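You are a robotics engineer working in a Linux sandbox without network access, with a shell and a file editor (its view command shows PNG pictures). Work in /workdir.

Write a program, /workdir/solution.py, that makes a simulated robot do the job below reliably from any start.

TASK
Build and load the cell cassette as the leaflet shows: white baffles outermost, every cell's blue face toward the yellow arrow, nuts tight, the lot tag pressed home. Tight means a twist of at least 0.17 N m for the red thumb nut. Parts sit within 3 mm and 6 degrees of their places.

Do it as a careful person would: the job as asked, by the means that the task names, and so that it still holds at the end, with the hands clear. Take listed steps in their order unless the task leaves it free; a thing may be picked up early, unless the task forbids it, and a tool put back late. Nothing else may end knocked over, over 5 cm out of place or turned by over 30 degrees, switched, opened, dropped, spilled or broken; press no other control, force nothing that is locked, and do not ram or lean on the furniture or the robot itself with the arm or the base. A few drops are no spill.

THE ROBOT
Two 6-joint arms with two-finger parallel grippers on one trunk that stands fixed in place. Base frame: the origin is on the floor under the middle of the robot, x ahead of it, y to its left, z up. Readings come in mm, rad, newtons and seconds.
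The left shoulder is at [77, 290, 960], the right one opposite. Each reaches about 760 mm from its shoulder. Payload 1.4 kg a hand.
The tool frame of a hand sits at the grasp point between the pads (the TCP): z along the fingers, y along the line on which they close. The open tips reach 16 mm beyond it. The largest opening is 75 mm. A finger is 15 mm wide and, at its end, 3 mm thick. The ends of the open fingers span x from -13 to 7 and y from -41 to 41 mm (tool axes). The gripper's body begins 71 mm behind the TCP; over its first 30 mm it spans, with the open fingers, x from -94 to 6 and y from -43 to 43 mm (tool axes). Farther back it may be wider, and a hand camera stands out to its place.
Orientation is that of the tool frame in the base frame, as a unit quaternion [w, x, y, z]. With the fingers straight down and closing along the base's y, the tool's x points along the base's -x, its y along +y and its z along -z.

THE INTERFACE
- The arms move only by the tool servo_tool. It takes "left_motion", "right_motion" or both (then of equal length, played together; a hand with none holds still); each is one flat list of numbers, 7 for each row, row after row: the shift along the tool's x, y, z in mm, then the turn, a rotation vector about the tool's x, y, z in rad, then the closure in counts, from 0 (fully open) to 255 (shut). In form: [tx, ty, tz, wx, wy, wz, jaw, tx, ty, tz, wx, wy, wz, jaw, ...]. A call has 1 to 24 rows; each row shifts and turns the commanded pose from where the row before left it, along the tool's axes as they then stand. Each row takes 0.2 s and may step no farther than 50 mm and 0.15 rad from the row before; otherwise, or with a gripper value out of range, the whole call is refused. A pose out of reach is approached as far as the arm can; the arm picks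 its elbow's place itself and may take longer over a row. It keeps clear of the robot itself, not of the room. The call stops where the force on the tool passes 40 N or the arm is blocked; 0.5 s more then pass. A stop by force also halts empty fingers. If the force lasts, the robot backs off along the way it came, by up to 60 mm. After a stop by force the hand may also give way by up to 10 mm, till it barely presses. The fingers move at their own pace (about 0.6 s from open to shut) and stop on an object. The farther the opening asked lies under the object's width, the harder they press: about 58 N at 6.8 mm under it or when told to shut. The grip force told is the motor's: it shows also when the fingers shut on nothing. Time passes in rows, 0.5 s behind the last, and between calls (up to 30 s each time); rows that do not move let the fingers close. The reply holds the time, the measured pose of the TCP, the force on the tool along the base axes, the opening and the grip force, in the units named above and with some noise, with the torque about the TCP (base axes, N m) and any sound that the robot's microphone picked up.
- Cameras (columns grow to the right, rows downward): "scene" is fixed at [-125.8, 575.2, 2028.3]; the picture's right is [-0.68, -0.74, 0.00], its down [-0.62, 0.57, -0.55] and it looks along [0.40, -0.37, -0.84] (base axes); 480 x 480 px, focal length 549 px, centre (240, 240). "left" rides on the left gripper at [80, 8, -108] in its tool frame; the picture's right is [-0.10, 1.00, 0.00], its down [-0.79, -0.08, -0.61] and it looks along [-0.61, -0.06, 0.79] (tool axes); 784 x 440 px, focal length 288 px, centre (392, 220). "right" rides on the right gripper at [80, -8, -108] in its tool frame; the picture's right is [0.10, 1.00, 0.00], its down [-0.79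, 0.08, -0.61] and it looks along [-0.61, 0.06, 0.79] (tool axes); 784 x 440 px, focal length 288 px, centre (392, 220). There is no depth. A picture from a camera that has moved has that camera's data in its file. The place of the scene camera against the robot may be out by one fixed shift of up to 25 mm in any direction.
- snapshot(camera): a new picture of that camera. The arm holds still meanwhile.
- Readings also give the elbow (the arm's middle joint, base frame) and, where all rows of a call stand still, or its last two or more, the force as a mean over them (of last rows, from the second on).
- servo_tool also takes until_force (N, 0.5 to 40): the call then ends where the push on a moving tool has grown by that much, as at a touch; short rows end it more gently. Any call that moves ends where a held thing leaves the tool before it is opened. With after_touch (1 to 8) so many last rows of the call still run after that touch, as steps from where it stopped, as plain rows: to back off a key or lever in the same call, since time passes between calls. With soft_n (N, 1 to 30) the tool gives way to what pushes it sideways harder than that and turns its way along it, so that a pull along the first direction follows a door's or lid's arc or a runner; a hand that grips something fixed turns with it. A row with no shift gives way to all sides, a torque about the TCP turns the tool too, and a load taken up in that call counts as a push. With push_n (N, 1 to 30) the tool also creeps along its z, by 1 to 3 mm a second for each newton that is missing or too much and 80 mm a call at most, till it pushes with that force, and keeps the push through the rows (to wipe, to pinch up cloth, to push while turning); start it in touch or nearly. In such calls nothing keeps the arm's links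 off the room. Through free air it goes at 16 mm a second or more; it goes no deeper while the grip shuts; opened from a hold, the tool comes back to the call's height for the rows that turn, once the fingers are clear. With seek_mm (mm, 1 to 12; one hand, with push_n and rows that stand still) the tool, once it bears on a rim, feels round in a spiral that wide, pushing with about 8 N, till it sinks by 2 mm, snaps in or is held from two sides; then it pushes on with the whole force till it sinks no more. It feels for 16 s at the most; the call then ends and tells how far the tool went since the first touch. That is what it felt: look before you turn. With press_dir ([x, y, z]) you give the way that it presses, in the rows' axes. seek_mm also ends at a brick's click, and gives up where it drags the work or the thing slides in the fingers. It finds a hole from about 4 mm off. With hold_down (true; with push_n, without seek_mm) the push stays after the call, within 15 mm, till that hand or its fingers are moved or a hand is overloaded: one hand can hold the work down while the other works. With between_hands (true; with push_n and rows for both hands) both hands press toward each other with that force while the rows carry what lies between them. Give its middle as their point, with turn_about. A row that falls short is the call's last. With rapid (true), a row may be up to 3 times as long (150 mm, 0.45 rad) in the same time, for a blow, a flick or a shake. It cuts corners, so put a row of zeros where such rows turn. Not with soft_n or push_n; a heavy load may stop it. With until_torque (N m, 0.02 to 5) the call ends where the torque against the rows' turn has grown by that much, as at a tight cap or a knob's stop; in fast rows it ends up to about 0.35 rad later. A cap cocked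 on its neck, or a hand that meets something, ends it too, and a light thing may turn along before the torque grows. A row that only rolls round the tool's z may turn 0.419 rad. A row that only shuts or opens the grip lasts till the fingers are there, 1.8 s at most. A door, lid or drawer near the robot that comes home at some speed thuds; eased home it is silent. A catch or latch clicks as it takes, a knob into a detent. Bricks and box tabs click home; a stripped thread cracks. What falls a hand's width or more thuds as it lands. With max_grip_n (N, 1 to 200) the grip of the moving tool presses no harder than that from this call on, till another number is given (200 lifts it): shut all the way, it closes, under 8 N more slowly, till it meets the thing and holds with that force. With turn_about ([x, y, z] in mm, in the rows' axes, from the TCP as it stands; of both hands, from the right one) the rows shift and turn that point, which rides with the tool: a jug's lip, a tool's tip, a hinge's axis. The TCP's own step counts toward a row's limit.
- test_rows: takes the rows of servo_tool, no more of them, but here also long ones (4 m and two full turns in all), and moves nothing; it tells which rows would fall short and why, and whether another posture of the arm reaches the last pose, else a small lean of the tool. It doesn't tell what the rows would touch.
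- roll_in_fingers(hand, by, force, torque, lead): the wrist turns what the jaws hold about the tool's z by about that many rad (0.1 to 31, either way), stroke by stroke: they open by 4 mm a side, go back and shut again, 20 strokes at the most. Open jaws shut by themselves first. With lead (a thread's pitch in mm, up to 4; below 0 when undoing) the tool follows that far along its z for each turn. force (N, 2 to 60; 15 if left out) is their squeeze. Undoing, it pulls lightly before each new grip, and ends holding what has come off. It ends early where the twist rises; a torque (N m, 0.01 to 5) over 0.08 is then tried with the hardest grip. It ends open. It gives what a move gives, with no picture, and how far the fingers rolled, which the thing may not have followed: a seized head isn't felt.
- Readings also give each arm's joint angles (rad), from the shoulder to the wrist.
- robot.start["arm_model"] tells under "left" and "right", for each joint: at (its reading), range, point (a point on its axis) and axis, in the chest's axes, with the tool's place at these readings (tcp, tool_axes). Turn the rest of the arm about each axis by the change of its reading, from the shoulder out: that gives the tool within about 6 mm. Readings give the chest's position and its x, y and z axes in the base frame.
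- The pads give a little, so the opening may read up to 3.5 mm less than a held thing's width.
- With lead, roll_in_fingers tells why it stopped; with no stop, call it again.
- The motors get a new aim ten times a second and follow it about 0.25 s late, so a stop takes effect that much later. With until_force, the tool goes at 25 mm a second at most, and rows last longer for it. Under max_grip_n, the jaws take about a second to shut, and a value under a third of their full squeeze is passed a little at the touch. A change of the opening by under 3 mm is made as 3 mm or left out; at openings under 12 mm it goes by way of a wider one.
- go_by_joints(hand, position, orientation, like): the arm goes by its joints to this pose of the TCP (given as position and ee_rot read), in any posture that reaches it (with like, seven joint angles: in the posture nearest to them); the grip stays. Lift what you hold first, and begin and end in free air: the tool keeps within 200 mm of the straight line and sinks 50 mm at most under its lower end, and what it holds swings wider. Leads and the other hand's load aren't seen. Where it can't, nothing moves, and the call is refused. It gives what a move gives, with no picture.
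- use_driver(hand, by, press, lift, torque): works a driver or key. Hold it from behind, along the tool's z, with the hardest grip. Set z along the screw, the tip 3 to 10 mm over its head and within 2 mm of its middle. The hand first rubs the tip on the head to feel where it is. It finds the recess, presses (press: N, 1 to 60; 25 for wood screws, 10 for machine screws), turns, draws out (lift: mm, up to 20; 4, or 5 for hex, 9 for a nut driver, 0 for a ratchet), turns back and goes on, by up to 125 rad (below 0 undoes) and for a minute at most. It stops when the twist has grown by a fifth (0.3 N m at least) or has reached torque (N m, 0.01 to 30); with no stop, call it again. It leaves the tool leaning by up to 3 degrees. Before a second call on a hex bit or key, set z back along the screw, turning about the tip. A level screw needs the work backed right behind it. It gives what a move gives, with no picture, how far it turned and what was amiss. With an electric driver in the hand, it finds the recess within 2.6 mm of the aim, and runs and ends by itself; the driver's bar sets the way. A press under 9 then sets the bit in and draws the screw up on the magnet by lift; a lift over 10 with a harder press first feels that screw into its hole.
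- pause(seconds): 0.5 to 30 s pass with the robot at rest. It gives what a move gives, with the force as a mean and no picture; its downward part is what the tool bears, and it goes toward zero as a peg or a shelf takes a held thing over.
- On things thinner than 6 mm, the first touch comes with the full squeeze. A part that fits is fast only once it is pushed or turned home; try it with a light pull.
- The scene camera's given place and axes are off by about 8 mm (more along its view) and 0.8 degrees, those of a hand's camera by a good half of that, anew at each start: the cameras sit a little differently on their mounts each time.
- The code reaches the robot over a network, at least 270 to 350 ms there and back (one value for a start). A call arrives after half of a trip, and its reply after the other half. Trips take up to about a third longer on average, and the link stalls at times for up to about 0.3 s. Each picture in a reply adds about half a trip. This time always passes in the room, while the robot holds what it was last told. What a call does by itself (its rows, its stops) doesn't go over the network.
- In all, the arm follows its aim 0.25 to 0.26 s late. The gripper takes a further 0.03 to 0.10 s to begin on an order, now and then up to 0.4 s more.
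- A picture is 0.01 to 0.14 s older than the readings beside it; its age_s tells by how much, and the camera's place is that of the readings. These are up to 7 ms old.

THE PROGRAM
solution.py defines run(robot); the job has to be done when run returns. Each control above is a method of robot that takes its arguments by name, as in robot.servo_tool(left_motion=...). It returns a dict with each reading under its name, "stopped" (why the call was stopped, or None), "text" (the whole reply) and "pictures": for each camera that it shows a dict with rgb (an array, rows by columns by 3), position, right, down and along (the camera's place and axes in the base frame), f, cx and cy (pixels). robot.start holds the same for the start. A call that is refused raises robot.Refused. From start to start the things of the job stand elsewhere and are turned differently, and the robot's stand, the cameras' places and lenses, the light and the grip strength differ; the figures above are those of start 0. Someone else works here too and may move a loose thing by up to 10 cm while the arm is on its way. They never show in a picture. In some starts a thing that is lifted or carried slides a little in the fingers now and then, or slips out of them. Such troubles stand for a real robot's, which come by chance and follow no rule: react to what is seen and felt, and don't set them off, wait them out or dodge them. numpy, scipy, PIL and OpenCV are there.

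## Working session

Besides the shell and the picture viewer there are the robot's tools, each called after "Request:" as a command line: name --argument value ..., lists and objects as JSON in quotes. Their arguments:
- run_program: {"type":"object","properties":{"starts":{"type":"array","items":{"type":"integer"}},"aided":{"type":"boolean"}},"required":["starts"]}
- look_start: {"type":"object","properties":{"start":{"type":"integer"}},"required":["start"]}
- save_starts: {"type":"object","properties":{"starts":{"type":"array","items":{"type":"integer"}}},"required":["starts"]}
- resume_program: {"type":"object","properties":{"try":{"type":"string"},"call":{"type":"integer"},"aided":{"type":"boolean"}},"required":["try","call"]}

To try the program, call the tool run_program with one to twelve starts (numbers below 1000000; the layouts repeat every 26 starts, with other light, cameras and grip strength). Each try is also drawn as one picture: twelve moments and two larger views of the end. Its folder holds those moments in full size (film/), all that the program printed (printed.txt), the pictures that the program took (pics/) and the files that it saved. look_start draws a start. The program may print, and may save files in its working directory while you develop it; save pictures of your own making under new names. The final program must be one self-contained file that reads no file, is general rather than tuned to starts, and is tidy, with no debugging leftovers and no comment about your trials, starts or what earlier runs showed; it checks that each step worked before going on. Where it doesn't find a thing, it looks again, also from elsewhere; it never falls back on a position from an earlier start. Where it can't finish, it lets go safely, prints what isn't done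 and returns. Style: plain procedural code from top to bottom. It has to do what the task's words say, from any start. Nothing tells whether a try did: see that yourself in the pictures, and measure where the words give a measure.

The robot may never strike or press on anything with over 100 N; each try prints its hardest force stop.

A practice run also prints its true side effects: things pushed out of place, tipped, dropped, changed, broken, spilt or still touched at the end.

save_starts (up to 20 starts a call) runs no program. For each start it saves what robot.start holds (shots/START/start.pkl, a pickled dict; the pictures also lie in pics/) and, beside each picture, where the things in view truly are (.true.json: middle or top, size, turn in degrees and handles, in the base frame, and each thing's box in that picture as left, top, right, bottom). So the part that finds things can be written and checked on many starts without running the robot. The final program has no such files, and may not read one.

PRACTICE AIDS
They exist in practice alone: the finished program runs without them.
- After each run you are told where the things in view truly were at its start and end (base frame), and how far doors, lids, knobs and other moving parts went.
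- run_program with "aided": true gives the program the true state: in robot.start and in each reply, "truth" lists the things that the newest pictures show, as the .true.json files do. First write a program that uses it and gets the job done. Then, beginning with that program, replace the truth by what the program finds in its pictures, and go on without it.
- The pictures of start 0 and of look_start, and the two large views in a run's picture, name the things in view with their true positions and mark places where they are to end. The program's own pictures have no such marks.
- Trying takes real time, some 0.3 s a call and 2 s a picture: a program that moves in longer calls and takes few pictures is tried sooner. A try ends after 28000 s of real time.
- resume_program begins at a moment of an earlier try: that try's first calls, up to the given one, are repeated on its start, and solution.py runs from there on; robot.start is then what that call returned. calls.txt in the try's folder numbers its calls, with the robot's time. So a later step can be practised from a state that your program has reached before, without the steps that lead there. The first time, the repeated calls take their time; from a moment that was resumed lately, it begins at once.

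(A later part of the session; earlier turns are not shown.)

```bash
cd /workdir; cat src/60_plan.py
```

```text
# ---------------------------------------------------------------- choosing grasps and places

TIP = np.array([(7.3, 0, 14.6), (-3.9, 0, 15), (-16.7, 0, 0.3)])
LEANS = (-30, -20, -10, 0, 10, 20, 30, 38, 45, 50)
TIPPING = (-33, -15, 0, 20, 35, 48)
ABOVE = shift(z=22)
SMALL = ["comb 1", "comb 2", "bar", "nut 1", "nut 2", "tag"]
STEPS = [["tag"], ["end plate 1", "end plate 2"], ["comb 1", "comb 2"], PLATES[7:], PLATES[:7], ["bar"], ["nut 1", "nut 2"]]
CASSETTE = np.array([[(-124, -84, 0), (124, 84, 77)], [(-128, -13, 0), (128, 13, 101)]], float)
mounted, home, done, spoilt = {}, {}, set(), []


def grasp(x, y, floor, azimuth, lean):
    """The tool pose, in a thing's frame, whose pads are over (x, y) and reach down to the height floor."""
    tool = tool_at(0, 0, 0, azimuth * DEG, lean * DEG)
    return shift(*(x, y) - carry(tool, (0, 0, 8))[:2], floor - carry(tool, TIP)[:, 2].min()) @ tool


def grasps(spots, floor, azimuths, leans=LEANS):
    return [(grasp(x, y, floor, azimuth, lean), math.hypot(x, y) / 40 + (lean / 30) ** 2)
            for (x, y), azimuth, lean in itertools.product(spots, azimuths, leans)]


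def tag_grasps():
    """Grasps of the lying tag's head that leave its stem free; the steep ones let the hand stand it up."""
    found = []
    for azimuth, lean in itertools.product((0, 180), (-35, -33, -20, 0, 20, 35, 44, 47, 50)):
        tool = grasp(0, 0, 3, azimuth, lean)
        found.append((inverse(RESTS["tag"][0]) @ shift(-1.85 - carry(tool, TIP)[:, 0].min()) @ tool, (lean / 30) ** 2))
    return found


def handling(width, lift, choices, entry=0.0, depth=0.0, tips=((0, 0, 0),), slack=(1.1, 1.1)):
    """How a kind of thing is handled.

    It is so wide in the grip and comes free after that lift. At the height entry over its seat its
    tips meet their openings, which they may miss by the slack along its x and y; it sinks freely
    to the height depth.
    """
    poses, costs = map(np.array, zip(*choices))
    return {"width": width, "jaws": min(width + 14, 75), "lift": lift, "grasps": poses, "costs": costs, "entry": entry,
            "depth": depth, "tips": np.array(tips, float), "slack": np.array(slack), "sink": 0.0, "squeeze": 200}


def makeshift(name, side, width, choices, **special):
    """A way to take a part that lies on this of its sides, with grasps that are given over the table."""
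    rest = RESTS[name][side]
    return dict(handling(width, 22, [(inverse(rest) @ pose, cost) for pose, cost in choices]), rest=rest, **special)


ALONG_PLATE, AT_STUDS = [(0, y) for y in range(-45, 46, 15)], [(-STUD, 0, 0), (STUD, 0, 0)]
ALONG_COMB, ROUND_MIDDLE = [(x, 0) for x in range(-77, 78, 22)], [(x, 0) for x in (-4, 0, 4)]
PLATE_HANDLING = handling(3, 28, grasps(ALONG_PLATE, 49, (90, -90)), 58, 0, [(0, -64, 0), (0, 64, 0)], (2.0, 1.1))
HANDLING = {
    "cell": PLATE_HANDLING,
    "baffle": PLATE_HANDLING,
    "end plate": handling(12, 22, grasps(ALONG_PLATE, 47, (90, -90)), 91),
    "comb": handling(18, 22, grasps(ALONG_COMB, 3, (0, 180)), 22, 0, AT_STUDS, (1.2, 1.6)),
    "bar": handling(22, 22, grasps([(x, 0) for x in range(-80, 81, 20)], 2.5, (0, 180)), 25, 0, AT_STUDS),
    "nut": handling(25, 22, grasps([(0, 0)], 3, range(0, 360, 15)), 15, 5.8),
    "tag": handling(16.6, 22, tag_grasps(), 10, 7.5, [(0, 0, -10)], (0.8, 0.8)),
}
MAKESHIFT = {
    "tag": [makeshift("tag", 0, 24, grasps([(0, 0)], 2.6, (90, -90))),
            makeshift("tag", 1, 16.6, grasps(ROUND_MIDDLE, 2.6, (0, 180), TIPPING))],
    "nut": [makeshift("nut", side, 25, grasps(ROUND_MIDDLE, floor, (0, 180), TIPPING))
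            for side, floor in ((1, 5), (2, 5), (3, 2.6))],
    "comb": [makeshift("comb", side, width, grasps(ALONG_COMB, 3, (0, 180))) for side, width in ((1, 14), (2, 14), (3, 18))],
    "bar": [makeshift("bar", 1, 10, grasps(ALONG_COMB, 7, (0, 180)))],
    "end plate": [makeshift("end plate", side, 66, grasps(ALONG_PLATE, 2.5, (90, -90))) for side in (1, 2)],
    **{name: [makeshift(name, side, 64, grasps(ALONG_PLATE, 2.5, (90, -90)), sink=4.0, squeeze=25) for side in (1, 2)]
       for name in ("cell", "baffle")},
}
LIKE_A_PEN = np.array([grasp(-92, 0, -2, 0, 90), grasp(92, 0, -2, 180, 90)])
TAG_PRESS = handling(16.6, 0, [(pose, abs(math.acos(-pose[2, 2]) - 0.2) * 8)
                               for pose, _ in grasps([(0, 0)], 5, range(0, 360, 15), (0, 11, 20, 28, 36))])


def seats(name):
    """The places on the base that are still open to a part, each with the turns that it may take there."""
    ends = {"tag": [shift(*TAG_HOLE, 16)], "bar": [shift(z=76)],
            "end plate": [shift(k * STUD, 0, 10) for k in (-1, 1)],
            "nut": [shift(k * STUD, 0, 86) for k in (-1, 1)],
            "comb": [turn(Z, a) @ shift(0, -66.5, 54) for a in (0, math.pi)],
            "baffle": [shift(k * PITCH, 0, 10) for k in (-4, 4)],
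            "cell": [shift(k * PITCH, 0, 10) for k in range(-3, 4)]}[kind(name)]
    turns = {"tag": 24, "nut": 12, "comb": 1, "cell": 1}.get(kind(name), 2)
    taken = [local[other][:2, 3] for other in family("base") if kind(other) == kind(name) and other != name]
    return np.array([[pose @ turn(Z, 2 * math.pi * k / turns) for k in range(turns)] for pose in ends
                     if all(norm(pose[:2, 3] - at) > 10 for at in taken)])


def ease(hand, tools, rise=0.0):
    """The leeway of the joints at many tool poses, and this far above them."""
    return np.min([leeway(joints_for(hand, shift(z=z) @ tools)) for z in {0, rise}], 0)


def first_in_reach(hand, tools):
    return next((tool for tool in tools if ease(hand, tool) > 0), tools[-1])


def raised(tool, z=22.0):
    """A tool pose that is this much higher in the plane of the pads."""
    up = UP - tool[:3, 1] * tool[2, 1]
    return shift(*z * up / max(norm(up), 0.1)) @ tool


def stand_off(hand, tool):
    """The pose from which a hand comes to a grasp: above it, and as far back as the arm allows."""
    return first_in_reach(hand, [raised(tool) @ shift(z=-back) for back in (30, 20, 10, 0)])


def strain(spare):
    return 0.25 / (0.04 + np.clip(spare, 0, 0.4))


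def room_for(hand, *ignored):
    """The obstacles that stay when the other hand has made way."""
    return obstacles(hand, family(OTHER[hand]) + list(ignored))


def has_room(hand, tool, width, room):
    """Whether the hand keeps clear of everything on its way down to this pose."""
    fingers = hand_points(hand, width, [hand + part for part in (" finger a", " finger b", " heel a", " heel b")])
    others = hand_points(hand, width, [hand + " carriage", hand + " body", hand + " camera"])
    return all(gap(carry(pose, fingers), room) > 1.8 and gap(carry(pose, others), room) > 7
               for pose in (tool, raised(tool, 11), raised(tool) @ shift(z=-30)))


def lift(name, how):
    """How far a thing must rise to come free."""
    on_base = parent[name] == "base" or name in fallen and apart(*(footprint(n, world(n)) for n in (name, "base"))) < 0
    return max(how["lift"], on_base * (how["entry"] + 6))


def open_grasps(name, how, built=False):
    """For each hand and each grasp of a thing where it is: the joints' leeway, or -1 if it is not open.

    With built, the hand must also keep clear of the finished cassette.
    """
    tools = world(name) @ how["grasps"]
    spare = {hand: np.full(len(tools), -1.0) for hand in HANDS}
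    if parent[name] in HANDS:
        spare[parent[name]][:] = 1
        return spare
    for hand in HANDS:
        room = room_for(hand) + [obstacle(world("base"), CASSETTE)] * built
        for k, s in enumerate(ease(hand, tools, lift(name, how))):
            if s > 0.02 and has_room(hand, tools[k], how["jaws"], room):
                spare[hand][k] = s
    return spare


def as_held(name, how):
    """A way of handling a thing, narrowed to the present grasp if it is in a hand."""
    if parent[name] not in HANDS:
        return how
    return dict(how, grasps=inverse(local[name])[None], costs=np.zeros(1), jaws=min(opening[parent[name]] + 14, 75))


def held_as_usual(name):
    """Whether a part is held in a way that it can be mounted with."""
    return np.trace(local[name][:3, :3] @ HANDLING[kind(name)]["grasps"][:, :3, :3], axis1=1, axis2=2).max() > 2.75


def side_of(name):
    """The number of the resting pose that a part is nearest to."""
    return int(np.argmax([world(name)[2, :3] @ rest[2, :3] for rest in RESTS[kind(name)]]))


def ways_to_take(name):
    return [HANDLING[kind(name)]] + [how for how in MAKESHIFT[kind(name)] if world(name)[2, :3] @ how["rest"][2, :3] > 0.64]


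def graspable(name, built=False):
    return any((spare > 0).any() for how in ways_to_take(name) for spare in open_grasps(name, how, built).values())


@contextlib.contextmanager
def supposing(name, pose, gone=()):
    """For planning: lets a thing lie at this pose on the table for a while, and others be out of the way."""
    before = dict(parent), dict(local)
    parent[name], local[name] = None, pose
    local.update({other: shift(5000) for other in gone})
    try:
        yield
    finally:
        parent.update(before[0])
        local.update(before[1])


def plan(name, how, start, goals, rise, along=None):
    """The best way to take a thing, by the grasps open at the start, to one of many poses from that far above.

    Another thing may move along with it. Tool poses at which something went wrong come last. Returns
    the cost, the hand, the grasp and the goal's index, or None.
    """
    options = []
    for hand in HANDS:
        usable = np.flatnonzero(start[hand] > 0.02)
        spare = np.minimum(start[hand][usable], ease(hand, goals[:, None] @ how["grasps"][usable], rise))
        cost = how["costs"][usable] + strain(spare)
        options += [(cost[i, j], hand, usable[j], i) for i, j in np.argwhere(spare > 0.02)]
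    rooms = {hand: room_for(hand, *family(along or name)) for hand in HANDS}
    best = None
    for cost, hand, j, i in sorted(options)[:400]:
        hold = how["grasps"][j]
        if best and cost > best[0]:
            break
        cost += 2 * sum(stride(pose @ hold, tool) < 45 for tool in spoilt for pose in (world(name), goals[i]))
        if (not best or cost < best[0]) and has_room(hand, goals[i] @ hold, how["jaws"], rooms[hand]):
            best = cost, hand, hold, i
    return best


def plan_mounting(name, start, places):
    how = as_held(name, HANDLING[kind(name)])
    return plan(name, how, start, world("base") @ shift(z=how["depth"]) @ places, how["entry"] + 6 - how["depth"])


def stroke_holds(hand, nut, lean):
    """Grasps all round a nut in clockwise order, five degrees apart, centred on the way from the shoulder."""
    facing = np.arctan2(nut[..., 1, 3] - 300 * SIDE[hand], nut[..., 0, 3] - 60) - np.arctan2(nut[..., 1, 0], nut[..., 0, 0])
    return level_poses(0, 0, facing[..., None] + np.arange(100, -101, -5) * DEG, 0) @ grasp(0, 0, 4.5, 0, lean)


def best_stroke(nut):
    """The hand and its grasps, in clockwise order, that turn a nut at this pose the farthest."""
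    best = -np.inf, None, None
    for hand, lean in itertools.product(HANDS, (0, 10, 20, 30, 38)):
        holds, room = stroke_holds(hand, nut, lean), room_for(hand, "nut 1", "nut 2")
        free = np.array([spare > 0.06 and has_room(hand, nut @ hold, HANDLING["nut"]["jaws"], room)
                         for spare, hold in zip(ease(hand, nut @ holds, 15), holds)])
        for run in np.split(np.arange(len(free)), np.flatnonzero(~free)):
            run = run[free[run]]
            run = run[max(0, len(run) - 29) // 2:][:29]
            if len(run) > 12 and len(run) - lean / 2 > best[0]:
                best = len(run) - lean / 2, hand, holds[run]
    return best[1:]


def viewpoints(name, distance):
    """Hands and free tool poses, all well apart, that point at a thing from about this far; the handiest come first."""
    options, used = [], []
    blockers = [other for other in set(shape) - astray - set(family(name)) if root(other) in shape]
    for hand, azimuth, lean, extra in itertools.product(HANDS, range(-60, 61, 30), (0, 15, 30, 45), (0, 50, 100)):
        tool = tool_at(*middle(name), azimuth * DEG, lean * DEG) @ shift(z=-distance - extra - shape[name]["high"][2] / 2)
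        spare = ease(hand, tool)
        if spare > 0.03:
            shown = len(unhidden(name, rng.choice(shape[name]["at"], 40), (tool @ local[hand + " eye"])[:3, 3], blockers))
            options.append((lean / 30 + extra / 25 + abs(azimuth) / 200 + 0.05 / spare + 5 * max(0, 1 - shown / 25), hand, tool))
    for _, hand, tool in sorted(options, key=lambda option: option[0]):
        if all(stride(tool, other) > 200 for other in used) \
                and not (OTHER[hand] in held and needs_room(hand, joints_for(hand, tool))) \
                and gap(carry(tool, hand_points(hand, opening[hand], family(hand))), room_for(hand)) > 20:
            used.append(tool)
            yield hand, tool


def side_view(hand, name):
    """A free pose, best the present one, from which a hand's camera sees what the other hand works on from the side."""
    options = [world(hand)]
    for bearing, distance, z, aside, lean in itertools.product(
            (50, 70, 90, 110, 135), (110, 160, 220, 290), (120, 165, 210), (140, 180, 220), (10, 30, 50)):
        a = SIDE[hand] * bearing * DEG
        options.append(tool_at(*middle(name)[:2] + distance * np.array([math.cos(a), math.sin(a)]), TABLE + z,
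                               a + aside * DEG, lean * DEG))
    options = np.array(options)
    eyes = options @ local[hand + " eye"]
    sight = middle(name) - eyes[:, :3, 3]
    cost = norm(sight) / (0.3 + abs(sight @ world(OTHER[hand])[:3, 1]) / norm(sight))
    cost[0] *= 0.65
    room, before, points = obstacles(hand), joints[hand], hand_points(hand, opening[hand], family(hand))
    for k in np.argsort(cost):
        q = joints_for(hand, options[k])
        if norm(sight[k]) < 430 and leeway(q) > 0.05 and elbow_room(hand, q) > 190 and not needs_room(hand, q) \
                and gap(carry(options[k], points), room) > 20:
            set_joints(hand, q)
            edges = exposed(name, eyes[k, :3, 3], set(shape) - set(family(hand)))["at"]
            rays = carry(inverse(eyes[k]) @ world(name), edges[unhidden(name, edges, eyes[k, :3, 3], family(hand))])
            set_joints(hand, before)
            if (abs(rays[:, :2]) < rays[:, 2:] * (1.15, 0.65)).all(1).sum() > max(12, 0.8 * len(edges)):
                return options[k]
    return None


def level_poses(x, y, yaw, z=TABLE):
    """Many poses that stand level."""
    x, y, yaw = np.broadcast_arrays(x, y, yaw)
    poses = np.zeros(x.shape + (4, 4)) + shift(z=z)
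    poses[..., 0, 3], poses[..., 1, 3] = x, y
    poses[..., 0, 0] = poses[..., 1, 1] = np.cos(yaw)
    poses[..., 1, 0], poses[..., 0, 1] = np.sin(yaw), -np.sin(yaw)
    return poses


def apart(a, b):
    """The gap between rectangles given by their corners; below zero where they overlap."""
    a, b = np.broadcast_arrays(a, b)
    axes = np.concatenate([np.diff(a[..., :3, :], axis=-2), np.diff(b[..., :3, :], axis=-2)], -2)
    axes = np.swapaxes(axes / norm(axes)[..., None], -1, -2)
    a, b = a @ axes, b @ axes
    return np.maximum(a.min(-2) - b.max(-2), b.min(-2) - a.max(-2)).max(-1)


def lying_about(but):
    return [name for name in shape if parent[name] is None and name != but]


def on_safe_table(patches, margin=0.0):
    low, high = state["table"]
    return ((patches > low - margin) & (patches < high + margin)).all((-1, -2))


def free_spots(name, avoid, side):
    """Poses in which a part could lie on this side, clear of all others and of these patches, with that gap.

    A round part that is being turned over may tip the last bit by itself.
    """
    low, high = state["table"]
    poses = level_poses(*rng.uniform((*low, -math.pi), (min(high[0], 600), high[1], math.pi), (30000, 3)).T)
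    short = 14 * DEG * (kind(name) in ROUND and side < side_of(name))
    poses = poses @ resting(kind(name), turn(Y, short) @ RESTS[kind(name)][side])
    poses = poses[on_safe_table(footprint(name, poses))]
    patches, clear = footprint(name, poses), np.full(len(poses), 50.0)
    for patch in [footprint(other, world(other)) for other in lying_about(name)] + list(avoid):
        clear = np.minimum(clear, apart(patches, patch))
    keep = np.flatnonzero(clear > 16)[:900]
    return poses[keep], clear[keep]


def final_grasps(name):
    """For each hand and each usual grasp of a part: the joints' leeway at the handiest seat, or -1 if none is open."""
    usual = HANDLING[kind(name)]
    goals = world("base") @ shift(z=usual["depth"]) @ seats(name).reshape(-1, 1, 4, 4) @ usual["grasps"]
    end = {hand: ease(hand, goals, usual["entry"] + 6 - usual["depth"]) for hand in HANDS}
    for hand in HANDS:
        room = room_for(hand, name)
        end[hand] = np.array([next((spare[i] for i in np.argsort(-spare) if spare[i] > 0.02
                                    and has_room(hand, tools[i], usual["jaws"], room)), -1)
                              for spare, tools in zip(end[hand].T, goals.swapaxes(0, 1))])
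    return end


def plan_stopover(name, how, avoid=(), onward=True, side=0):
    """A way to a spot on the table, clear of these patches, from which a part can be taken anew to its seat.

    It is put down on that side. Without onward, it need only be graspable there. Returns the hand,
    the grasp and the spot, or None.
    """
    usual, start = HANDLING[kind(name)], open_grasps(name, how)
    spots, clear = free_spots(name, avoid, side)
    cost = 20 / clear
    for leg, grip_by, missing in ((start, how, np.inf), (final_grasps(name), usual, np.inf if onward else 12)):
        spare = np.array([np.minimum(leg[hand], ease(hand, spots[:, None] @ grip_by["grasps"], 22)) for hand in HANDS])
        cost = cost + np.where(spare > 0.03, grip_by["costs"] + strain(spare), missing).min((0, 2))
    for k in np.argsort(cost)[:min(30, np.isfinite(cost).sum())]:
        way = plan(name, how, start, spots[[k]], 22)
        if way:
            with supposing(name, spots[k]):
                if plan_mounting(name, open_grasps(name, usual, name != "tag"), seats(name).reshape(-1, 4, 4)) if onward \
                        else graspable(name, name != "tag"):
                    return way[1], way[2], spots[k]
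    return None


def plan_handover(name, how, onward, writer=None):
    """A way to take a long part and to hold it out so that the other hand can take it with a usual grasp.

    With onward, that grasp must reach a seat; but a hand given as the writer takes it like a pen.
    Returns the first hand, its grasp, the part's pose in the air and the second hand's grasp, or None.
    """
    usual, start, end, options = HANDLING[kind(name)], open_grasps(name, how), final_grasps(name), []
    if writer:
        usual, end = dict(usual, grasps=LIKE_A_PEN, costs=np.zeros(2)), {writer: 1, OTHER[writer]: -1}
    low, high = shape[name]["low"], shape[name]["high"]
    poses = np.array([shift(x, y, TABLE + z) @ turn(Z, yaw) @ twist((0, 0, 0, *rng.normal(0, tilt, 2), 0)) @ shift(*-(low + high) / 2)
                      for x, y, z, yaw, tilt in rng.uniform((300, -120, 160, -math.pi, 0.3), (520, 120, 240, math.pi, 1.2), (2000, 5))])
    between_hands = how["grasps"][:, None] - usual["grasps"]
    crowding = np.where(norm(between_hands[..., :3, 3]) > 50, (300 / (norm(between_hands @ (-40, 0, -150, 1)) + 1)) ** 2, np.inf)
    for giver, taker in OTHER.items():
        spare = np.minimum(start[giver], ease(giver, poses[:, None] @ how["grasps"] @ shift(z=-20)))
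        level_enough = abs((poses[:, None] @ how["grasps"])[..., 2, 1]) < 0.85
        giving = np.where((spare > 0.02) & level_enough, how["costs"] + strain(spare), np.inf)
        spare = ease(taker, poses[:, None] @ usual["grasps"] @ shift(z=-20))
        taking = np.where(spare > 0.1, usual["costs"] + strain(spare), np.inf) \
            + np.where(end[taker] > 0.02, strain(end[taker]), np.inf if onward else 10)
        for i, j, k in zip(range(len(poses)), np.argsort(giving)[:, :6], np.argsort(taking)[:, :12]):
            options += [(giving[i, a] + taking[i, b] + crowding[a, b], giver, i, a, b) for a, b in itertools.product(j, k)
                        if np.isfinite(giving[i, a] + taking[i, b] + crowding[a, b])]
    for _, giver, i, a, b in sorted(options)[:300]:
        before, giving, taking = joints[giver], poses[i] @ how["grasps"][a], poses[i] @ usual["grasps"][b]
        set_joints(giver, joints_for(giver, giving))
        clear = has_room(OTHER[giver], taking, usual["jaws"] + 10, obstacles(OTHER[giver], [name])) \
            and elbow_room(OTHER[giver], joints_for(OTHER[giver], taking)) > 30
        set_joints(giver, before)
        if clear and gap(carry(giving, hand_points(giver, how["jaws"], family(giver))), room_for(giver, name)) > 24:
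            return giver, how["grasps"][a], poses[i], usual["grasps"][b]
    return None


def plan_press():
    return plan("tag", TAG_PRESS, open_grasps("tag", TAG_PRESS), world("tag")[None], 0)


def choose(names):
    """The part to mount next, with its hand, grasp and seat, so that the others keep good ways too."""
    places, ways = seats(names[0]), []
    for name in names:
        start = open_grasps(name, as_held(name, HANDLING[kind(name)]))
        ways.append([plan_mounting(name, start, turns) for turns in places])
    cost = np.array([[way[0] if way else 1000 for way in row] for row in ways])
    i, j = min(zip(*linear_sum_assignment(cost)), key=lambda pair: cost[pair])
    return ways[i][j] and (names[i], *ways[i][j][1:3], places[j][ways[i][j][3]])
```

```bash
cd /workdir; cat src/70_skills.py
```

```text
# ---------------------------------------------------------------- taking and placing

def look(robot, hand, *parts, again=False):
    """Takes a picture and brings all that shows in it up to date, these parts with special care.

    Things may have shifted a little, unless this is another look at the same moment. A thing that
    is not where it was is sought nearby. Returns for each thing whether it was seen.
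    """
    view = state["view"] = make_view(*picture(robot, hand))
    for name in () if again else lying_about(None):
        loosen_on_table(name, 0.6, 0.3)
        for part in with_contents(name)[1:]:
            loosen(part, spread((0.1, 0.1, 0), 0.05))
    seen = take_in(view)
    for name in lying_about(None):
        if name in fallen:
            seen.setdefault(name, False)
        elif name in astray or (seen[name] is False and (name in map(root, parts) or in_plain_view(view, name))):
            seen[name] = find(view, name, np.inf if name in astray else 130)
            note("SOUGHT", name, seen[name])
        if seen[name]:
            astray.discard(name)
    seen.update({name: confirm(view, name) for name in {*held.values(), *parts} - set(seen)})
    trace(view, "look")
    return seen


def look_from_side(robot, hand, name):
    """Lets the other hand look at what this one works on, since a camera hardly sees shifts along its line of sight."""
    pose = side_view(OTHER[hand], name)
    note("NO SIDE VIEW") if pose is None else 0
    if pose is not None:
        with contextlib.suppress(LookupError):
            if stride(world(OTHER[hand]), pose) > 1:
                travel(robot, OTHER[hand], pose)
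            seen = look(robot, OTHER[hand], name, again=True)[name]
            note("side view", name, seen, norm(middle(name) - world(OTHER[hand] + " eye")[:3, 3]))


def in_plain_view(view, name):
    eye = world(view["hand"] + " eye")[:3, 3]
    whole = len(exposed(name, eye, [name])["at"])
    return len(visible(view, name)["at"]) > 0.6 * whole and norm(eye - world(name)[:3, 3]) < 330


def examine(robot, name):
    """Takes a close look at a thing that was found from afar and works out afresh which way it points."""
    if name not in fallen:
        astray.add(name)
        inspect(robot, name)


def inspect(robot, name, distance=60, tries=3, needed=1):
    """Looks at a thing from up to so many different sides until it has been seen so often. Returns whether it was."""
    for hand, tool in itertools.islice(viewpoints(name, distance), tries):
        travel(robot, hand, tool)
        needed -= bool(look(robot, hand, name)[name])
        if not needed:
            break
    return not needed


def grounded(name):
    """The pose of a part moved straight down or up until it touches the table."""
    return shift(z=TABLE - carry(world(name), shape[name]["skin"])[:, 2].min()) @ world(name)


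def lose(name):
    """Notes that a part has fallen, to somewhere about under its last place."""
    put(name, None, grounded(name))
    astray.add(name)
    fallen.add(name)
    mounted.pop(name, None)


def expect(name, pose, seen):
    """Raises LookupError unless a thing, if it showed in the last look, is about at this pose."""
    if seen[name] is False and parent[name] not in HANDS:
        astray.add(name if seen[root(name)] and name not in done else root(name))
    if seen[name] is False or stride(pose, world(name)) > 45:
        raise LookupError(name + " is not where it was")


def offset(name, pose):
    """The twist from a pose to where a thing is, in the pose's axes."""
    return untwist(inverse(pose) @ world(name))


def back_off(robot, hand):
    tool = world(hand)
    follow(robot, hand, straight(hand, tool, raised(tool)) + straight(hand, raised(tool), stand_off(hand, tool)), 14)


def grip(robot, hand, name, hold, how):
    """Shuts the hand on a thing. Raises LookupError if it has moved or the opening comes out wrong."""
    planned = world(name)

    def aim_anew():
        expect(name, planned, look(robot, hand, name))
        return world(name) @ hold

    closure[hand] = counts(how["jaws"])
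    spoilt.append(planned @ hold)
    travel(robot, hand, stand_off(hand, planned @ hold))
    tool = aim_anew()
    slide(robot, hand, first_in_reach(hand, [raised(tool, z) for z in (30, 22)]), 14)
    arrive(robot, hand, raised(tool), 2.0, 2)
    tool = aim_anew()
    for _ in range(3):
        slide(robot, hand, raised(tool, -how["sink"]), 7)
        note("at grasp", name, offset(hand, tool) * (1, 1, 1, 57, 57, 57), state["reply"][hand + "_ft_force"])
        if norm(offset(hand, raised(tool, -how["sink"] * 0.8))[:3]) < 3:
            break
        learn_droop(hand, 0.6)
    if norm(offset(hand, tool)[:3]) < 7:
        set_jaws(robot, hand, 0, max_grip_n=how["squeeze"])
        note("shut", opening[hand])
    if is_empty(hand) or not -2.5 < opening[hand] - how["width"] < 2:
        set_jaws(robot, hand, how["jaws"])
        back_off(robot, hand)
        if kind(name) in RESTS and parent[name] is None:
            astray.add(name)
        raise LookupError("no grip on " + name)
    spoilt.pop()


def take(robot, hand, name, hold, how):
    """Grips a part and lets it ride on the hand from then on."""
    grip(robot, hand, name, hold, how)
    slip = untwist(inverse(world(hand)) @ world(name) @ hold) * (1, 0, 1, 0, 1, 0)
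    if parent[name] in CONTENTS:
        home[name] = parent[name], local[name]
    put(name, hand, twist(slip) @ inverse(hold), IN_GRIP, world(hand))
    held[hand] = name


def pick(robot, hand, name, hold, how):
    rise = lift(name, how)
    take(robot, hand, name, hold, how)
    slide(robot, hand, raised(world(hand), rise), 7)
    check_hold(robot, hand)
    note("in hand", untwist(local[name] @ hold) * (1, 1, 1, 57, 57, 57))


def pass_on(robot, giver, onward=False, writer=None):
    """Gives what a hand holds to the other. Returns whether there was a way."""
    name = held[giver]
    usual, taker = HANDLING[kind(name)], OTHER[giver]
    way = kind(name) not in ROUND and plan_handover(name, as_held(name, usual), onward, writer)
    note("HANDOVER", name, giver, way and (way[2][:3], way[3][:3, 3]))
    if way:
        travel(robot, giver, way[2] @ way[1])
        take(robot, taker, name, way[3], usual)
        del held[giver]
        set_jaws(robot, giver, opening[giver] + 15)
        slide(robot, giver, first_in_reach(giver, [world(giver) @ shift(z=-back) for back in (50, 35, 22)]))
        park(robot, giver)
        check_hold(robot, taker)
        note("in hand", untwist(local[name] @ way[3]) * (1, 1, 1, 57, 57, 57))
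    return bool(way)


def is_empty(hand):
    return opening[hand] < 1.2


def check_hold(robot, hand, *goals):
    """Looks at what a hand holds and returns whether it is made out.

    Raises LookupError if it is lost, or if where it should go has moved.
    """
    if is_empty(hand):
        raise LookupError(held[hand] + " has slipped out")
    before = [world(name) for name in goals]
    seen = look(robot, hand, *goals)
    note("POOR HOLD", held[hand]) if not seen[held[hand]] else 0
    for name, pose in zip(goals, before):
        expect(name, pose, seen)
    return seen[held[hand]]


def release(robot, hand, holder, pose):
    """Opens the hand on a thing that should now have this pose in that holder. Returns whether it is seen."""
    name = held.pop(hand)
    bear(robot, hand)
    set_jaws(robot, hand, opening[hand] + 15)
    put(name, holder, pose, spread(1.0, 0.7) * (holder is not None))
    if holder is None:
        loosen_on_table(name, 4, 4)
    back_off(robot, hand)
    if look(robot, hand, name)[name] or inspect(robot, name):
        return True
    lose(name)
    return False


def set_down(robot, hand, spot):
    name = held[hand]
    travel(robot, hand, ABOVE @ spot @ inverse(local[name]))
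    check_hold(robot, hand)
    arrive(robot, hand, shift(z=10) @ spot @ inverse(local[name]), 1.5, 2)
    slide(robot, hand, shift(z=-3) @ spot @ inverse(local[name]), 4)
    rest(robot, hand)
    release(robot, hand, None, spot)


def misses(name, seat):
    """How far each tip of a thing is from its place in a seat on the base, in the seat's axes."""
    tips = HANDLING[kind(name)]["tips"]
    return carry(inverse(world("base") @ seat) @ world(name), tips) - tips


def height(name, seat):
    return misses(name, seat)[:, 2].max()


def is_down(name, seat):
    z = misses(name, seat)[:, 2] - HANDLING[kind(name)]["depth"]
    return z.mean() < 2.5 and z.max() < 5


def over(name, seat, z):
    """The tool pose that holds a thing this high over its seat."""
    return world("base") @ shift(z=z) @ seat @ inverse(local[name])


def line_up(robot, hand, name, seat):
    """Brings the held thing just over its seat. Returns whether it is seen to be near enough."""
    how = HANDLING[kind(name)]
    for allowed in (1.1, 1.4, 2.5):
        arrive(robot, hand, over(name, seat, how["entry"] + 3.5), how["slack"].min(), 3)
        check_hold(robot, hand)
        note("hover", name, misses(name, seat).ravel())
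        if norm(misses(name, seat)[:, :2] / how["slack"]).max() < allowed:
            return True
    return False


def jiggle(robot, hand, name, seat, size):
    """Sways a thing that has caught round its seat, under a light push."""
    t, level = np.linspace(0, 2 * math.pi, 60), height(name, seat) - 3.5
    sway = np.c_[np.sin(2 * t), np.sin(3 * t), np.sin(5 * t) / 200] * size
    poses = [over(name, seat @ shift(x, y) @ turn(Z, yaw), level) for x, y, yaw in sway]
    follow(robot, hand, joints_in_reach(hand, poses), 5)
    note("jiggled", name, misses(name, seat).ravel())


def lower(robot, hand, name, seat):
    """Lets the held thing down into its seat step by step, jiggling it where it catches. Returns whether it is down."""
    how, sizes = HANDLING[kind(name)], [5.0, 3.5, 2.5]
    while True:
        goal = max(height(name, seat) - 11, how["depth"] - 4)
        slide(robot, hand, over(name, seat, goal), 5)
        if goal < how["depth"] or height(name, seat) > goal + 5:
            rest(robot, hand)
            check_hold(robot, hand)
            note("down", name, misses(name, seat).ravel(), state["reply"][hand + "_ft_force"])
            if is_down(name, seat):
                return True
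            if height(name, seat) > goal + 4:
                if not sizes:
                    return False
                if len(sizes) < 3:
                    look_from_side(robot, hand, name)
                jiggle(robot, hand, name, seat, sizes.pop())


def push(robot, hand, forces):
    """Pushes straight down, harder and harder, until something snaps or the arm can do no more. Returns the former."""
    heard.clear()
    with contextlib.suppress(LookupError):
        for force in forces:
            bear(robot, hand, (0, 0, -force))
            note("push", force, state["reply"][hand + "_ft_force"], heard)
            if "snap" in " ".join(heard):
                break
    bear(robot, hand, (0, 0, -3))
    state["snapped"] = "snap" in " ".join(heard)
    return state["snapped"]


def resists_pull(robot, hand):
    bear(robot, hand)
    before = world(hand)
    slide(robot, hand, shift(z=8) @ before, 4)
    rest(robot, hand)
    note("pull", (world(hand) - before)[:3, 3], state["reply"][hand + "_ft_force"])
    return (world(hand) - before)[2, 3] < 2.5


def push_in(robot, hand, name, seat):
    """Dips the held tag into its hole and pushes it home, or at least far enough for it to stand."""
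    slide(robot, hand, over(name, seat, HANDLING["tag"]["depth"] - 1), 3)
    rest(robot, hand)
    check_hold(robot, hand)
    note("dipped", misses(name, seat).ravel(), state["reply"][hand + "_ft_force"])
    if norm(misses(name, seat)[0, :2]) > 1.8 and height(name, seat) > 8.8:
        return False
    for forces in ((7, 15), (15, 21, 26)):
        if push(robot, hand, forces):
            return True
        loosen(name, IN_GRIP, world(hand))
        loosen(hand, spread(1.5, 0.3))
        check_hold(robot, hand)
        look_from_side(robot, hand, name)
        note("pushed", forces, misses(name, seat).ravel())
        if height(name, seat) < 5.5 or norm(misses(name, seat)[0, :2]) > 2.5:
            break
    return height(name, seat) < 7 and norm(misses(name, seat)[0, :2]) < 6 or resists_pull(robot, hand)


def insert(robot, hand, name, seat):
    """Puts the held part into its seat. Returns whether it went in; if not, it is still held."""
    def clear():
        return first_in_reach(hand, [over(name, seat, HANDLING[kind(name)]["entry"] + z) for z in (14, 10, 6)])

    travel(robot, hand, clear())
    for tries in range(8 if name == "tag" else 4):
        loosen(name, 0.6 * IN_GRIP, world(hand))
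        if check_hold(robot, hand, "base") is False and tries and name != "tag":
            break
        look_from_side(robot, hand, name)
        if line_up(robot, hand, name, seat) and (push_in if name == "tag" else lower)(robot, hand, name, seat):
            return True
        slide(robot, hand, shift(z=(clear() - world(hand))[2, 3]) @ world(hand))
        learn_droop(hand)
    spoilt.append(over(name, seat, HANDLING[kind(name)]["depth"]))
    return False


def stray_yellow():
    """How many yellow pixels round the tag's hole in the last picture the standing tag does not explain."""
    view = state["view"]
    yellow = (view["maps"][8 + COLOURS.index("yellow")] == 0) & ~taken_pixels(view, set(shape) - {"tag"})
    spots = carry(inverse(world("base")), table_points(view, np.argwhere(yellow)[:, ::-1], TABLE + 16))
    note("stray", (norm(spots[:, :2] - TAG_HOLE) < 35).sum())
    return (norm(spots[:, :2] - TAG_HOLE) < 35).sum()


def in_seat(name, seat):
    """Whether a part is seen in its seat. Those that can only catch far above it need not be measured closely."""
    miss, upright = misses(name, seat), (inverse(seat) @ local[name])[2, 2] > math.cos(5 * DEG)
    note("IN SEAT", name, miss.ravel(), upright)
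    allowed = 2.4 if kind(name) in ("comb", *ROUND) else 4.4
    return upright and abs(miss[:, :2]).max() < allowed and (name != "tag" or stray_yellow() < 20) \
        and -5 < height(name, seat) < HANDLING[kind(name)]["depth"] + allowed


def press_home(robot):
    """Takes the standing tag from above and presses it down until it snaps or is seen to be home."""
    for force in (30, 34, 36):
        way = None if state["snapped"] else plan_press()
        if way is None:
            break
        hand = way[1]
        grip(robot, hand, "tag", way[2], TAG_PRESS)
        push(robot, hand, force * np.array([0.4, 0.65, 0.85, 1, 1]))
        bear(robot, hand)
        set_jaws(robot, hand, TAG_PRESS["jaws"])
        put("tag", "base", shift(z=1) @ mounted["tag"], spread((0.25, 0.25, 3), 0.5))
        back_off(robot, hand)
        seen = look(robot, hand, "tag")["tag"] or inspect(robot, "tag")
        look_from_side(robot, hand, "tag")
        note("PRESSED", seen, state["snapped"], misses("tag", mounted["tag"]))
        if seen and force > 30 and height("tag", mounted["tag"]) < 0.9 and in_seat("tag", mounted["tag"]):
            return True
    return state["snapped"]


def twisting(hand):
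    return state["reply"][hand + "_moment"][2]


def wrench(robot, hand):
    """Twists the firmly gripped nut on in small steps while it resists. Returns whether it has come tight.

    The joints' friction adds about 0.04 N m to the moment that is read.
    """
    before, moments, peak = world(hand), [], 0.0
    for lead in range(600, 1100, 25):
        bear(robot, hand, torque=(0, 0, -lead))
        moments.append(twisting(hand))
        note("wrench", lead, heading(before @ inverse(world(hand))) / DEG, moments[-1], opening[hand])
        if len(moments) > 2:
            peak = max(peak, np.mean(moments[-3:]))
            if not max(0.1, peak - 0.06) < np.mean(moments[-3:]) < 0.29 or heading(before @ inverse(world(hand))) > 0.8:
                break
    bear(robot, hand)
    return peak > 0.25


def run_down(robot, hand, tools):
    """Turns the lightly gripped nut along these tool poses. Returns whether it began to resist."""
    for piece in np.array_split(tools, 3):
        with contextlib.suppress(LookupError):
            follow(robot, hand, joints_for(hand, piece), 40)
        note("stroke", opening[hand], offset(hand, piece[-1])[:3], twisting(hand))
        if twisting(hand) > 0.1 or state["reply"]["stopped"]:
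            return True
    return False


def tighten(robot, name, hand, holds):
    """Runs a nut down in strokes with a grip so light that it slips at the end, then twists it tight."""
    seat, jaws, firm = mounted[name], HANDLING["nut"]["jaws"], False

    def tools():
        return world("base") @ shift(z=height(name, seat)) @ seat @ holds

    park(robot, OTHER[hand])
    closure[hand] = counts(jaws)
    travel(robot, hand, ABOVE @ tools()[0])
    expect(name, world(name), look(robot, hand, name))
    slide(robot, hand, tools()[0], 7)
    for _ in range(1200 // len(holds)):
        put(name, "base", shift(z=height(name, seat)) @ seat, spread((0.15, 0.15, 0.5), 0.2))
        if look(robot, hand, name)["base"] is False or stride(world(hand), tools()[0]) > 25:
            break
        if norm(offset(hand, tools()[0])[:3]) > 1.5:
            arrive(robot, hand, tools()[0], 1.5, 2)
        note("NUT", name, height(name, seat), firm)
        set_jaws(robot, hand, 0, max_grip_n=200 if firm else 9)
        gripped = 22 < opening[hand] < 26.5
        tight = gripped and firm and wrench(robot, hand)
        firm = gripped and not firm and (run_down(robot, hand, tools()) or height(name, seat) < 0.6) and height(name, seat) < 3
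        set_jaws(robot, hand, jaws)
        if tight or not gripped:
            back_off(robot, hand)
            return tight
        stop = np.argmin([stride(tool, world(hand)) for tool in tools()])
        follow(robot, hand, joints_for(hand, tools()[stop::-1]), 40)
        learn_droop(hand, 0.5)
    back_off(robot, hand)
    return False
```

```bash
cd /workdir; cat src/75_arrange.py
```

```text
# ---------------------------------------------------------------- making room and bringing things into reach

HANDLES = {
    "base": handling(10, 22, grasps(itertools.product((-77, -33, -11, 11, 33, 77), (-40, 40)), 12, (0, 180))),
    "rack": handling(10, 22, grasps(itertools.product((-77, -33, 33, 77), (-45.5, 45.5)), 13, (0, 180))
                     + grasps(itertools.product((-103, -101.5), (-45.5, 45.5)), 11, (0,), (45, 48, 51))
                     + grasps(itertools.product((103, 101.5), (-45.5, 45.5)), 11, (180,), (45, 48, 51))),
    "end plate": handling(12, 22, grasps(ALONG_PLATE, 50, (90, -90))),
}
UNDERSIDE = np.array([(95, 0, -110, 1), (-94, 0, -49, 1), (-94, 0, -240, 1)]).T


def stop_over(robot, name, avoid=(), onward=True, side=0):
    """Moves a small part to a better spot on the table, if there is a way. Returns whether there was."""
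    for how in ways_to_take(name):
        way = plan_stopover(name, how, avoid, onward, side)
        if way:
            note("STOPOVER", name, way[0], way[2][:2, 3], side)
            pick(robot, way[0], name, way[1], how)
            set_down(robot, way[0], way[2])
            return True
    return False


def turn_over(robot, name):
    """Begins to turn a part that lies the wrong way, if there is a way. Returns whether there was.

    A round part is put down on a better side. A long one is picked up, to be passed to the other hand.
    """
    if kind(name) in ROUND:
        now, upside_down = side_of(name), world(name)[2, 2] < -0.9
        for side in range(now - 1 if upside_down else 0, now + (now > 0)):
            for _ in range(12 if upside_down else 1):
                if stop_over(robot, name, (), False, side):
                    return True
                relabel(name, turn(Z, math.pi / 6 * upside_down))
        return False
    for how in ways_to_take(name) * (name in fallen):
        way = plan_handover(name, how, False)
        if way:
            pick(robot, way[0], name, way[1], how)
            return True
    return False


def nearness(name, poses):
    """For many poses of a part: the joints' leeway at its handiest grasp, below zero beyond reach."""
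    return np.max([ease(hand, poses[:, None] @ HANDLING[kind(name)]["grasps"]).max(1) for hand in HANDS], 0)


def random_pull(name, hand):
    """A pull at a part, roughly toward the shoulder: frames behind it at both ends that point backward, and its way."""
    lying, sides = level(name, world(name)), norm(np.diff(footprint(name, world(name))[:3], axis=0))
    half = max(0, sides[0] / 2 - 24)
    lever = lying[:2, 0] * rng.uniform(-half, half)
    course = math.atan2(*((60, 300 * SIDE[hand]) - lying[:2, 3] - lever)[::-1]) + rng.uniform(-1.1, 1.1)
    if half:
        course = heading(lying) + math.copysign(rng.uniform(1.1, 2.0), math.sin(course - heading(lying)))
    along, length = np.array([math.cos(course), math.sin(course)]), rng.uniform(30, 120)
    start = shift(*lying[:2, 3] + lever - (sides[1] / 2 + 13) * along, TABLE + 2.5) @ turn(Z, course + math.pi)
    square = np.array([-lever[1], lever[0]])
    spin = square @ along / (lever @ lever + half ** 2 / 3 + 20)
    moves = np.outer(np.linspace(0, length, 6), np.r_[along - spin * square, spin]) + (*lying[:2, 3], heading(lying))
    return start, shift(*along * (length + 11)) @ start, level_poses(*moves.T) @ inverse(lying) @ world(name)


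def rakes(hand, name):
    """What a hand can pull a part with: a stick or, as None, its fingers; the grasp; the tool's pose in the pull's frame.

    Both stand steeply behind the part. The last item is the extra cost.
    """
    sticks = list(held.values()) or [other for other in ("bar", "comb 1", "comb 2")
                                     if other in lying_about(name) and graspable(other)][:1]
    for yaw, slant in itertools.product((0, -0.4, 0.4, -0.8, 0.8)[:1 if kind(name) in ROUND else 5], (0.76, 0.9, 1.05, 1.25)):
        tip = turn(Z, yaw) @ shift(12 / math.tan(slant)) @ turn(Y, slant)
        if not held:
            yield None, None, tip @ turn(Y, math.pi / 2) @ shift(-7.3, 0, -14.6), 0
        for stick in sticks * (OTHER[hand] not in held):
            hold = inverse(local[stick]) if held else LIKE_A_PEN[0]
            yield stick, hold, tip @ shift(-shape[stick]["high"][0]) @ turn(Z, math.pi * (hold[0, 3] > 0)) @ hold, 1


def plan_rake(name):
    """The pull that brings a part best into reach, or None.

    Returns the stick, the hand, the grasp, the tool's poses at both ends of the pull and the part's new pose.
    """
    options, found = [], []
    for hand in HANDS:
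        starts, ends, ways = map(np.array, zip(*(random_pull(name, hand) for _ in range(500))))
        gain = nearness(name, np.r_[world(name)[None], ways[:, -1]]).clip(None, 0.4)
        for stick, hold, tool, extra in rakes(hand, name):
            spare = np.minimum(ease(hand, starts @ tool, 25), ease(hand, ends @ tool, 25))
            cost = strain(spare) / 12 + gain[0] - gain[1:] + extra
            options += [(cost[k], stick, hand, hold, starts[k] @ tool, ends[k] @ tool, ways[k])
                        for k in np.flatnonzero((spare > 0.02) & (gain[1:] > min(gain[0] + 0.03, 0.39)))]
    for _, stick, hand, hold, start, end, way in sorted(options, key=lambda option: option[0])[:4000]:
        gaps = apart(footprint(name, way)[:, None],
                     np.array([footprint(other, world(other)) for other in lying_about(name) if other != stick]))
        room, points = room_for(hand, name, stick), carry(inverse(hold), shape[stick]["skin"]) if stick else TIP
        if (gaps >= np.minimum(gaps[0], 14)).all() and all(
                gap(carry(shift(z=4) @ pose, points), room) > 6 and has_room(hand, pose, 25 if stick else 12, room)
                for pose in [start] + between(start, end, 4)):
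            found.append((stick, hand, hold, start, end, way[-1]))
            with supposing(name, way[-1], [stick] * bool(stick)):
                if graspable(name):
                    return found[-1]
            if len(found) > 20:
                break
    return found[0] if found else None


def fetch_stick(robot, hand, stick):
    """Has the other hand put a stick into this one like a pen. If need be, this one picks it up first."""
    how = HANDLING[kind(stick)]
    way = plan_handover(stick, how, True, hand) or plan_handover(stick, how, False)
    if way:
        pick(robot, way[0], stick, way[1], how)
    if hand in held:
        pass_on(robot, hand)
    if not (OTHER[hand] in held and pass_on(robot, OTHER[hand], True, hand)):
        raise LookupError("no way to fetch " + stick)


def rake(robot, name):
    """Pulls a part that lies beyond all grasps nearer with the fingers, the bar or a comb. Returns whether there was a way."""
    inspect(robot, name)
    for pulls in range(7):
        way = None if name in astray or graspable(name) else plan_rake(name)
        if way is None:
            break
        stick, hand, hold, *tools, goal = way
        note("RAKE", name, stick, hand, tools[0][:3, 3], tools[0][:3, 2], tools[1][:2, 3], goal[:2, 3])
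        if not stick:
            set_jaws(robot, hand, 12)
        elif hand not in held:
            fetch_stick(robot, hand, stick)
            continue
        travel(robot, hand, ABOVE @ tools[0])
        if stick:
            check_hold(robot, hand)
        else:
            expect(name, world(name), look(robot, hand, name))
        start, end = tools @ (inverse(local[stick] @ hold) if stick else shift(2, 0, 2))
        arrive(robot, hand, shift(z=14) @ start, 1.5, 2)
        put(name, None, goal)
        astray.add(name)
        for pose in (start, end, ABOVE @ end):
            slide(robot, hand, pose, 6)
        inspect(robot, name, 110)
        note("RAKED", name, name in astray, world(name)[:2, 3])
    empty_hands(robot)
    return pulls > 0


def prospect(name, poses):
    """For many poses of the base or the rack: how scarce the grasps would be for all the work that is left."""
    def placed(part):
        return (poses @ inverse(world(name)) if root(part) == name else np.eye(4)[None]) @ world(part)

    total = np.zeros(len(poses))
    for step in STEPS:
        parts = [part for part in step if part not in done]
        if parts:
            how, places = HANDLING[kind(parts[0])], seats(parts[0])
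            places = places[:, :1] if kind(parts[0]) == "nut" else places
            goals = placed("base")[:, None, None, None] @ places[:, :, None] @ how["grasps"]
            weights, share = np.exp(-how["costs"] / 2) / np.exp(-how["costs"] / 2).sum(), 0.002
            for hand in HANDS:
                ends = ((ease(hand, goals, how["entry"] + 6) > 0.05) & ((goals[..., 2, :] @ UNDERSIDE).min(-1) > TABLE + 4)).any(2)
                starts = [ease(hand, placed(part)[:, None] @ how["grasps"], how["lift"]) > 0.05 for part in parts]
                starts = np.stack(np.broadcast_arrays(*starts), 1) | (parts[0] in SMALL)
                share = share + (starts * weights) @ np.swapaxes(ends, 1, 2)
            total = total - np.log(share).mean((1, 2)) - np.log(share.max(2).min(1))
    return total


def courses(name, count, centre, scatter):
    """Random straight ways of a thing to places round the pose centre that only small parts obstruct.

    Returns the poses along each way and, for each small part, which ways it obstructs.
    """
    now = np.r_[world(name)[:2, 3], heading(world(name))]
    steps = np.r_[centre[:2, 3] - now[:2], wrap(heading(centre) - now[2])] \
        + rng.normal(size=(20 * count, 3)) * scatter * rng.uniform(0.2, 1, (20 * count, 1))
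    ways = level_poses(*np.moveaxis(now + steps[:, None] * np.linspace(0, 1, 7)[:, None], -1, 0))
    patches, blocked = footprint(name, ways), {}
    free = on_safe_table(patches[:, -1], 10)
    for other in lying_about(name):
        gaps = apart(patches, footprint(other, world(other)))
        hit = gaps.min(1) < min(12, gaps[0, 0] - 0.5)
        if other in SMALL:
            blocked[other] = hit | (gaps[:, -1] < min(26, gaps[0, 0] - 0.5))
        else:
            free &= ~hit
    keep = np.flatnonzero(free)[:count]
    return ways[keep], {other: hit[keep] for other, hit in blocked.items()}


def best_handle(name, way, starts):
    """By what, with which hand and with which grasp the base or the rack can be slid along a way, or None."""
    options = [(*found[:3], part) for part in starts for found in [plan(
        part, HANDLES[kind(part)], starts[part], way[-1:] @ inverse(world(name)) @ world(part), 22, name)] if found]
    if options:
        _, hand, hold, part = min(options, key=lambda option: option[0])
        return part, hand, hold
    return None


def best_course(name, ways, blocked, costs, limit, todo=()):
    """The cheapest way under a limit for which a hand has a handle; one that frees the parts todo is much cheaper.

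    Returns the cost and, if there is one, the way with the parts to set aside, the handle, the hand and the grasp.
    """
    handles = [name] + [part for part in mounted if kind(part) == "end plate" and name == "base"]
    starts = {part: open_grasps(part, HANDLES[kind(part)]) for part in handles}
    movable = {other: hit.any() and graspable(other) for other, hit in blocked.items()}
    costs, best = costs + sum(blocked.values()), (limit, None)
    for k in np.argsort(costs)[:120]:
        blockers = [other for other in blocked if blocked[other][k]]
        if costs[k] - 6 * bool(todo) < best[0] and all(movable[other] for other in blockers):
            with supposing(name, ways[k, -1], blockers):
                cost = costs[k] - 6 * (bool(todo) and workable(todo))
            handle = cost < best[0] and best_handle(name, ways[k], starts)
            if handle:
                note("course", name, costs[k], cost, ways[k, -1, :2, 3], heading(ways[k, -1]) / DEG, blockers, handle[:2])
                best = cost, (ways[k], blockers, *handle)
    return best


def workable(todo):
    """Whether one of these parts can be mounted or fastened as things stand, if need be by way of a stopover."""
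    if todo[0] in mounted:
        return bool(plan_press() if todo[0] == "tag" else best_stroke(world(todo[0]))[0])
    how, places = HANDLING[kind(todo[0])], seats(todo[0]).reshape(-1, 4, 4)
    for name in todo:
        start = {hand: np.maximum(ease(hand, world(name) @ how["grasps"], how["lift"]), name in SMALL) for hand in HANDS}
        if plan_mounting(name, start, places):
            if plan_mounting(name, open_grasps(name, how), places):
                return True
            if name in SMALL and any(plan_stopover(name, way) for way in ways_to_take(name)):
                return True
    return False


def plan_drag(todo):
    """The shift of the base or the rack that helps the work most, if possible one that frees these parts."""
    best = -0.3, None
    for name in ["base"] + ["rack"] * (parent[todo[0]] == "rack"):
        pose = world(name)
        ways, blocked = courses(name, 300, shift(-30) @ pose, (60, 70, 0.9 if name == "base" else 0.35))
        if len(ways):
            far = np.array([stride(pose, goal) for goal in ways[:, -1]])
            costs = prospect(name, ways[:, -1]) - prospect(name, pose[None]) + far / (150 if name == "base" else 40)
            found = best_course(name, ways, blocked, costs, best[0], todo)
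            best = found if found[1] else best
    return best[1]


def drag(robot, way, blockers, handle, hand, hold):
    """Slides the base or the rack along a way, leading the soft joints by the force and torque that it takes."""
    name, how = root(handle), HANDLES[kind(handle)]
    for other in blockers:
        if not stop_over(robot, other, list(footprint(name, way, 14)), False):
            raise LookupError("no place for " + other)
    park(robot, OTHER[hand])
    grip(robot, hand, handle, hold, how)
    rider, pull, limit = inverse(world(name)) @ world(hand), np.zeros(3), np.array([15, 15, 1200])
    steps = between(world(name), way[-1], int(stride(world(name), way[-1]) / 10) + 1)
    for k, pose in enumerate(steps + steps[-1:] * 5):
        tool = pose @ rider
        follow(robot, hand, [joints_for(hand, tool) + wind_up(hand, (*pull[:2], 0), (0, 0, pull[2]))], 12)
        miss = np.r_[(tool - world(hand))[:2, 3], heading(tool @ inverse(world(hand)))]
        note("drag", name, miss * (1, 1, 57), pull, offset(hand, tool)[2:5] * (1, 57, 57))
        if norm(miss[:2]) > 45 or (k >= len(steps) - 1 and norm(miss * (1, 1, 150)) < 4):
            break
        pull = (pull + miss * (0.18, 0.18, 4000)).clip(-limit, limit)
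    bear(robot, hand)
    pose = world(hand) @ inverse(rider)
    put(name, None, on_table(*pose[:2, 3], heading(pose)))
    loosen_on_table(name, 5, 3)
    set_jaws(robot, hand, how["jaws"])
    back_off(robot, hand)
    if not (look(robot, hand, name)[name] or inspect(robot, name)):
        astray.add(name)
    note("DRAGGED", name, offset(name, way[-1]) * (1, 1, 1, 57, 57, 57), offset(name, pose) * (1, 1, 1, 57, 57, 57))


def return_rack(robot):
    """Slides the rack back to where it stood, if it had to be moved far."""
    miss = offset("rack", state["rack"])
    if norm(miss[:2]) > 35 or abs(miss[5]) > 20 * DEG:
        ways, blocked = courses("rack", 200, state["rack"], (15, 15, 0.15))
        costs = np.array([stride(goal, state["rack"]) / 20 for goal in ways[:, -1]])
        course = best_course("rack", ways, blocked, costs, np.inf)[1]
        if course:
            drag(robot, *course)


def bring_into_reach(robot, name):
    """Rakes a part that no hand can grasp, or sets aside one that is in the way. Returns whether there was a way."""
    if graspable(name):
        return False
    others = [other for other in SMALL if parent[other] is None and other != name and graspable(other)]
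    others.sort(key=lambda other: apart(*(footprint(n, world(n)) for n in (name, other))))
    for test in (graspable, plan_rake):
        if test(name):
            return rake(robot, name)
        for other in others[:2]:
            with supposing(name, world(name), [other]):
                frees = test(name)
            if frees and stop_over(robot, other, [footprint(name, world(name), 90)], False):
                return True
    return False


def fetch_early(robot, name):
    """Moves a small part that the finished cassette would cut off to where it can be taken later."""
    for _ in range(5):
        if parent[name] is not None or name in astray or graspable(name, built=True):
            return
        if not (stop_over(robot, name, onward=False) or turn_over(robot, name) or bring_into_reach(robot, name)):
            return


def make_way(robot, todo):
    """Does one thing toward making one of these parts workable. Returns whether there was a way."""
    loose = [name for name in todo if parent[name] is None]
    if any(name in SMALL and stop_over(robot, name) or turn_over(robot, name) for name in loose):
        return True
    if any(bring_into_reach(robot, name) for name in loose):
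        return True
    course = plan_drag(todo)
    if course:
        drag(robot, *course)
    return bool(course)
```

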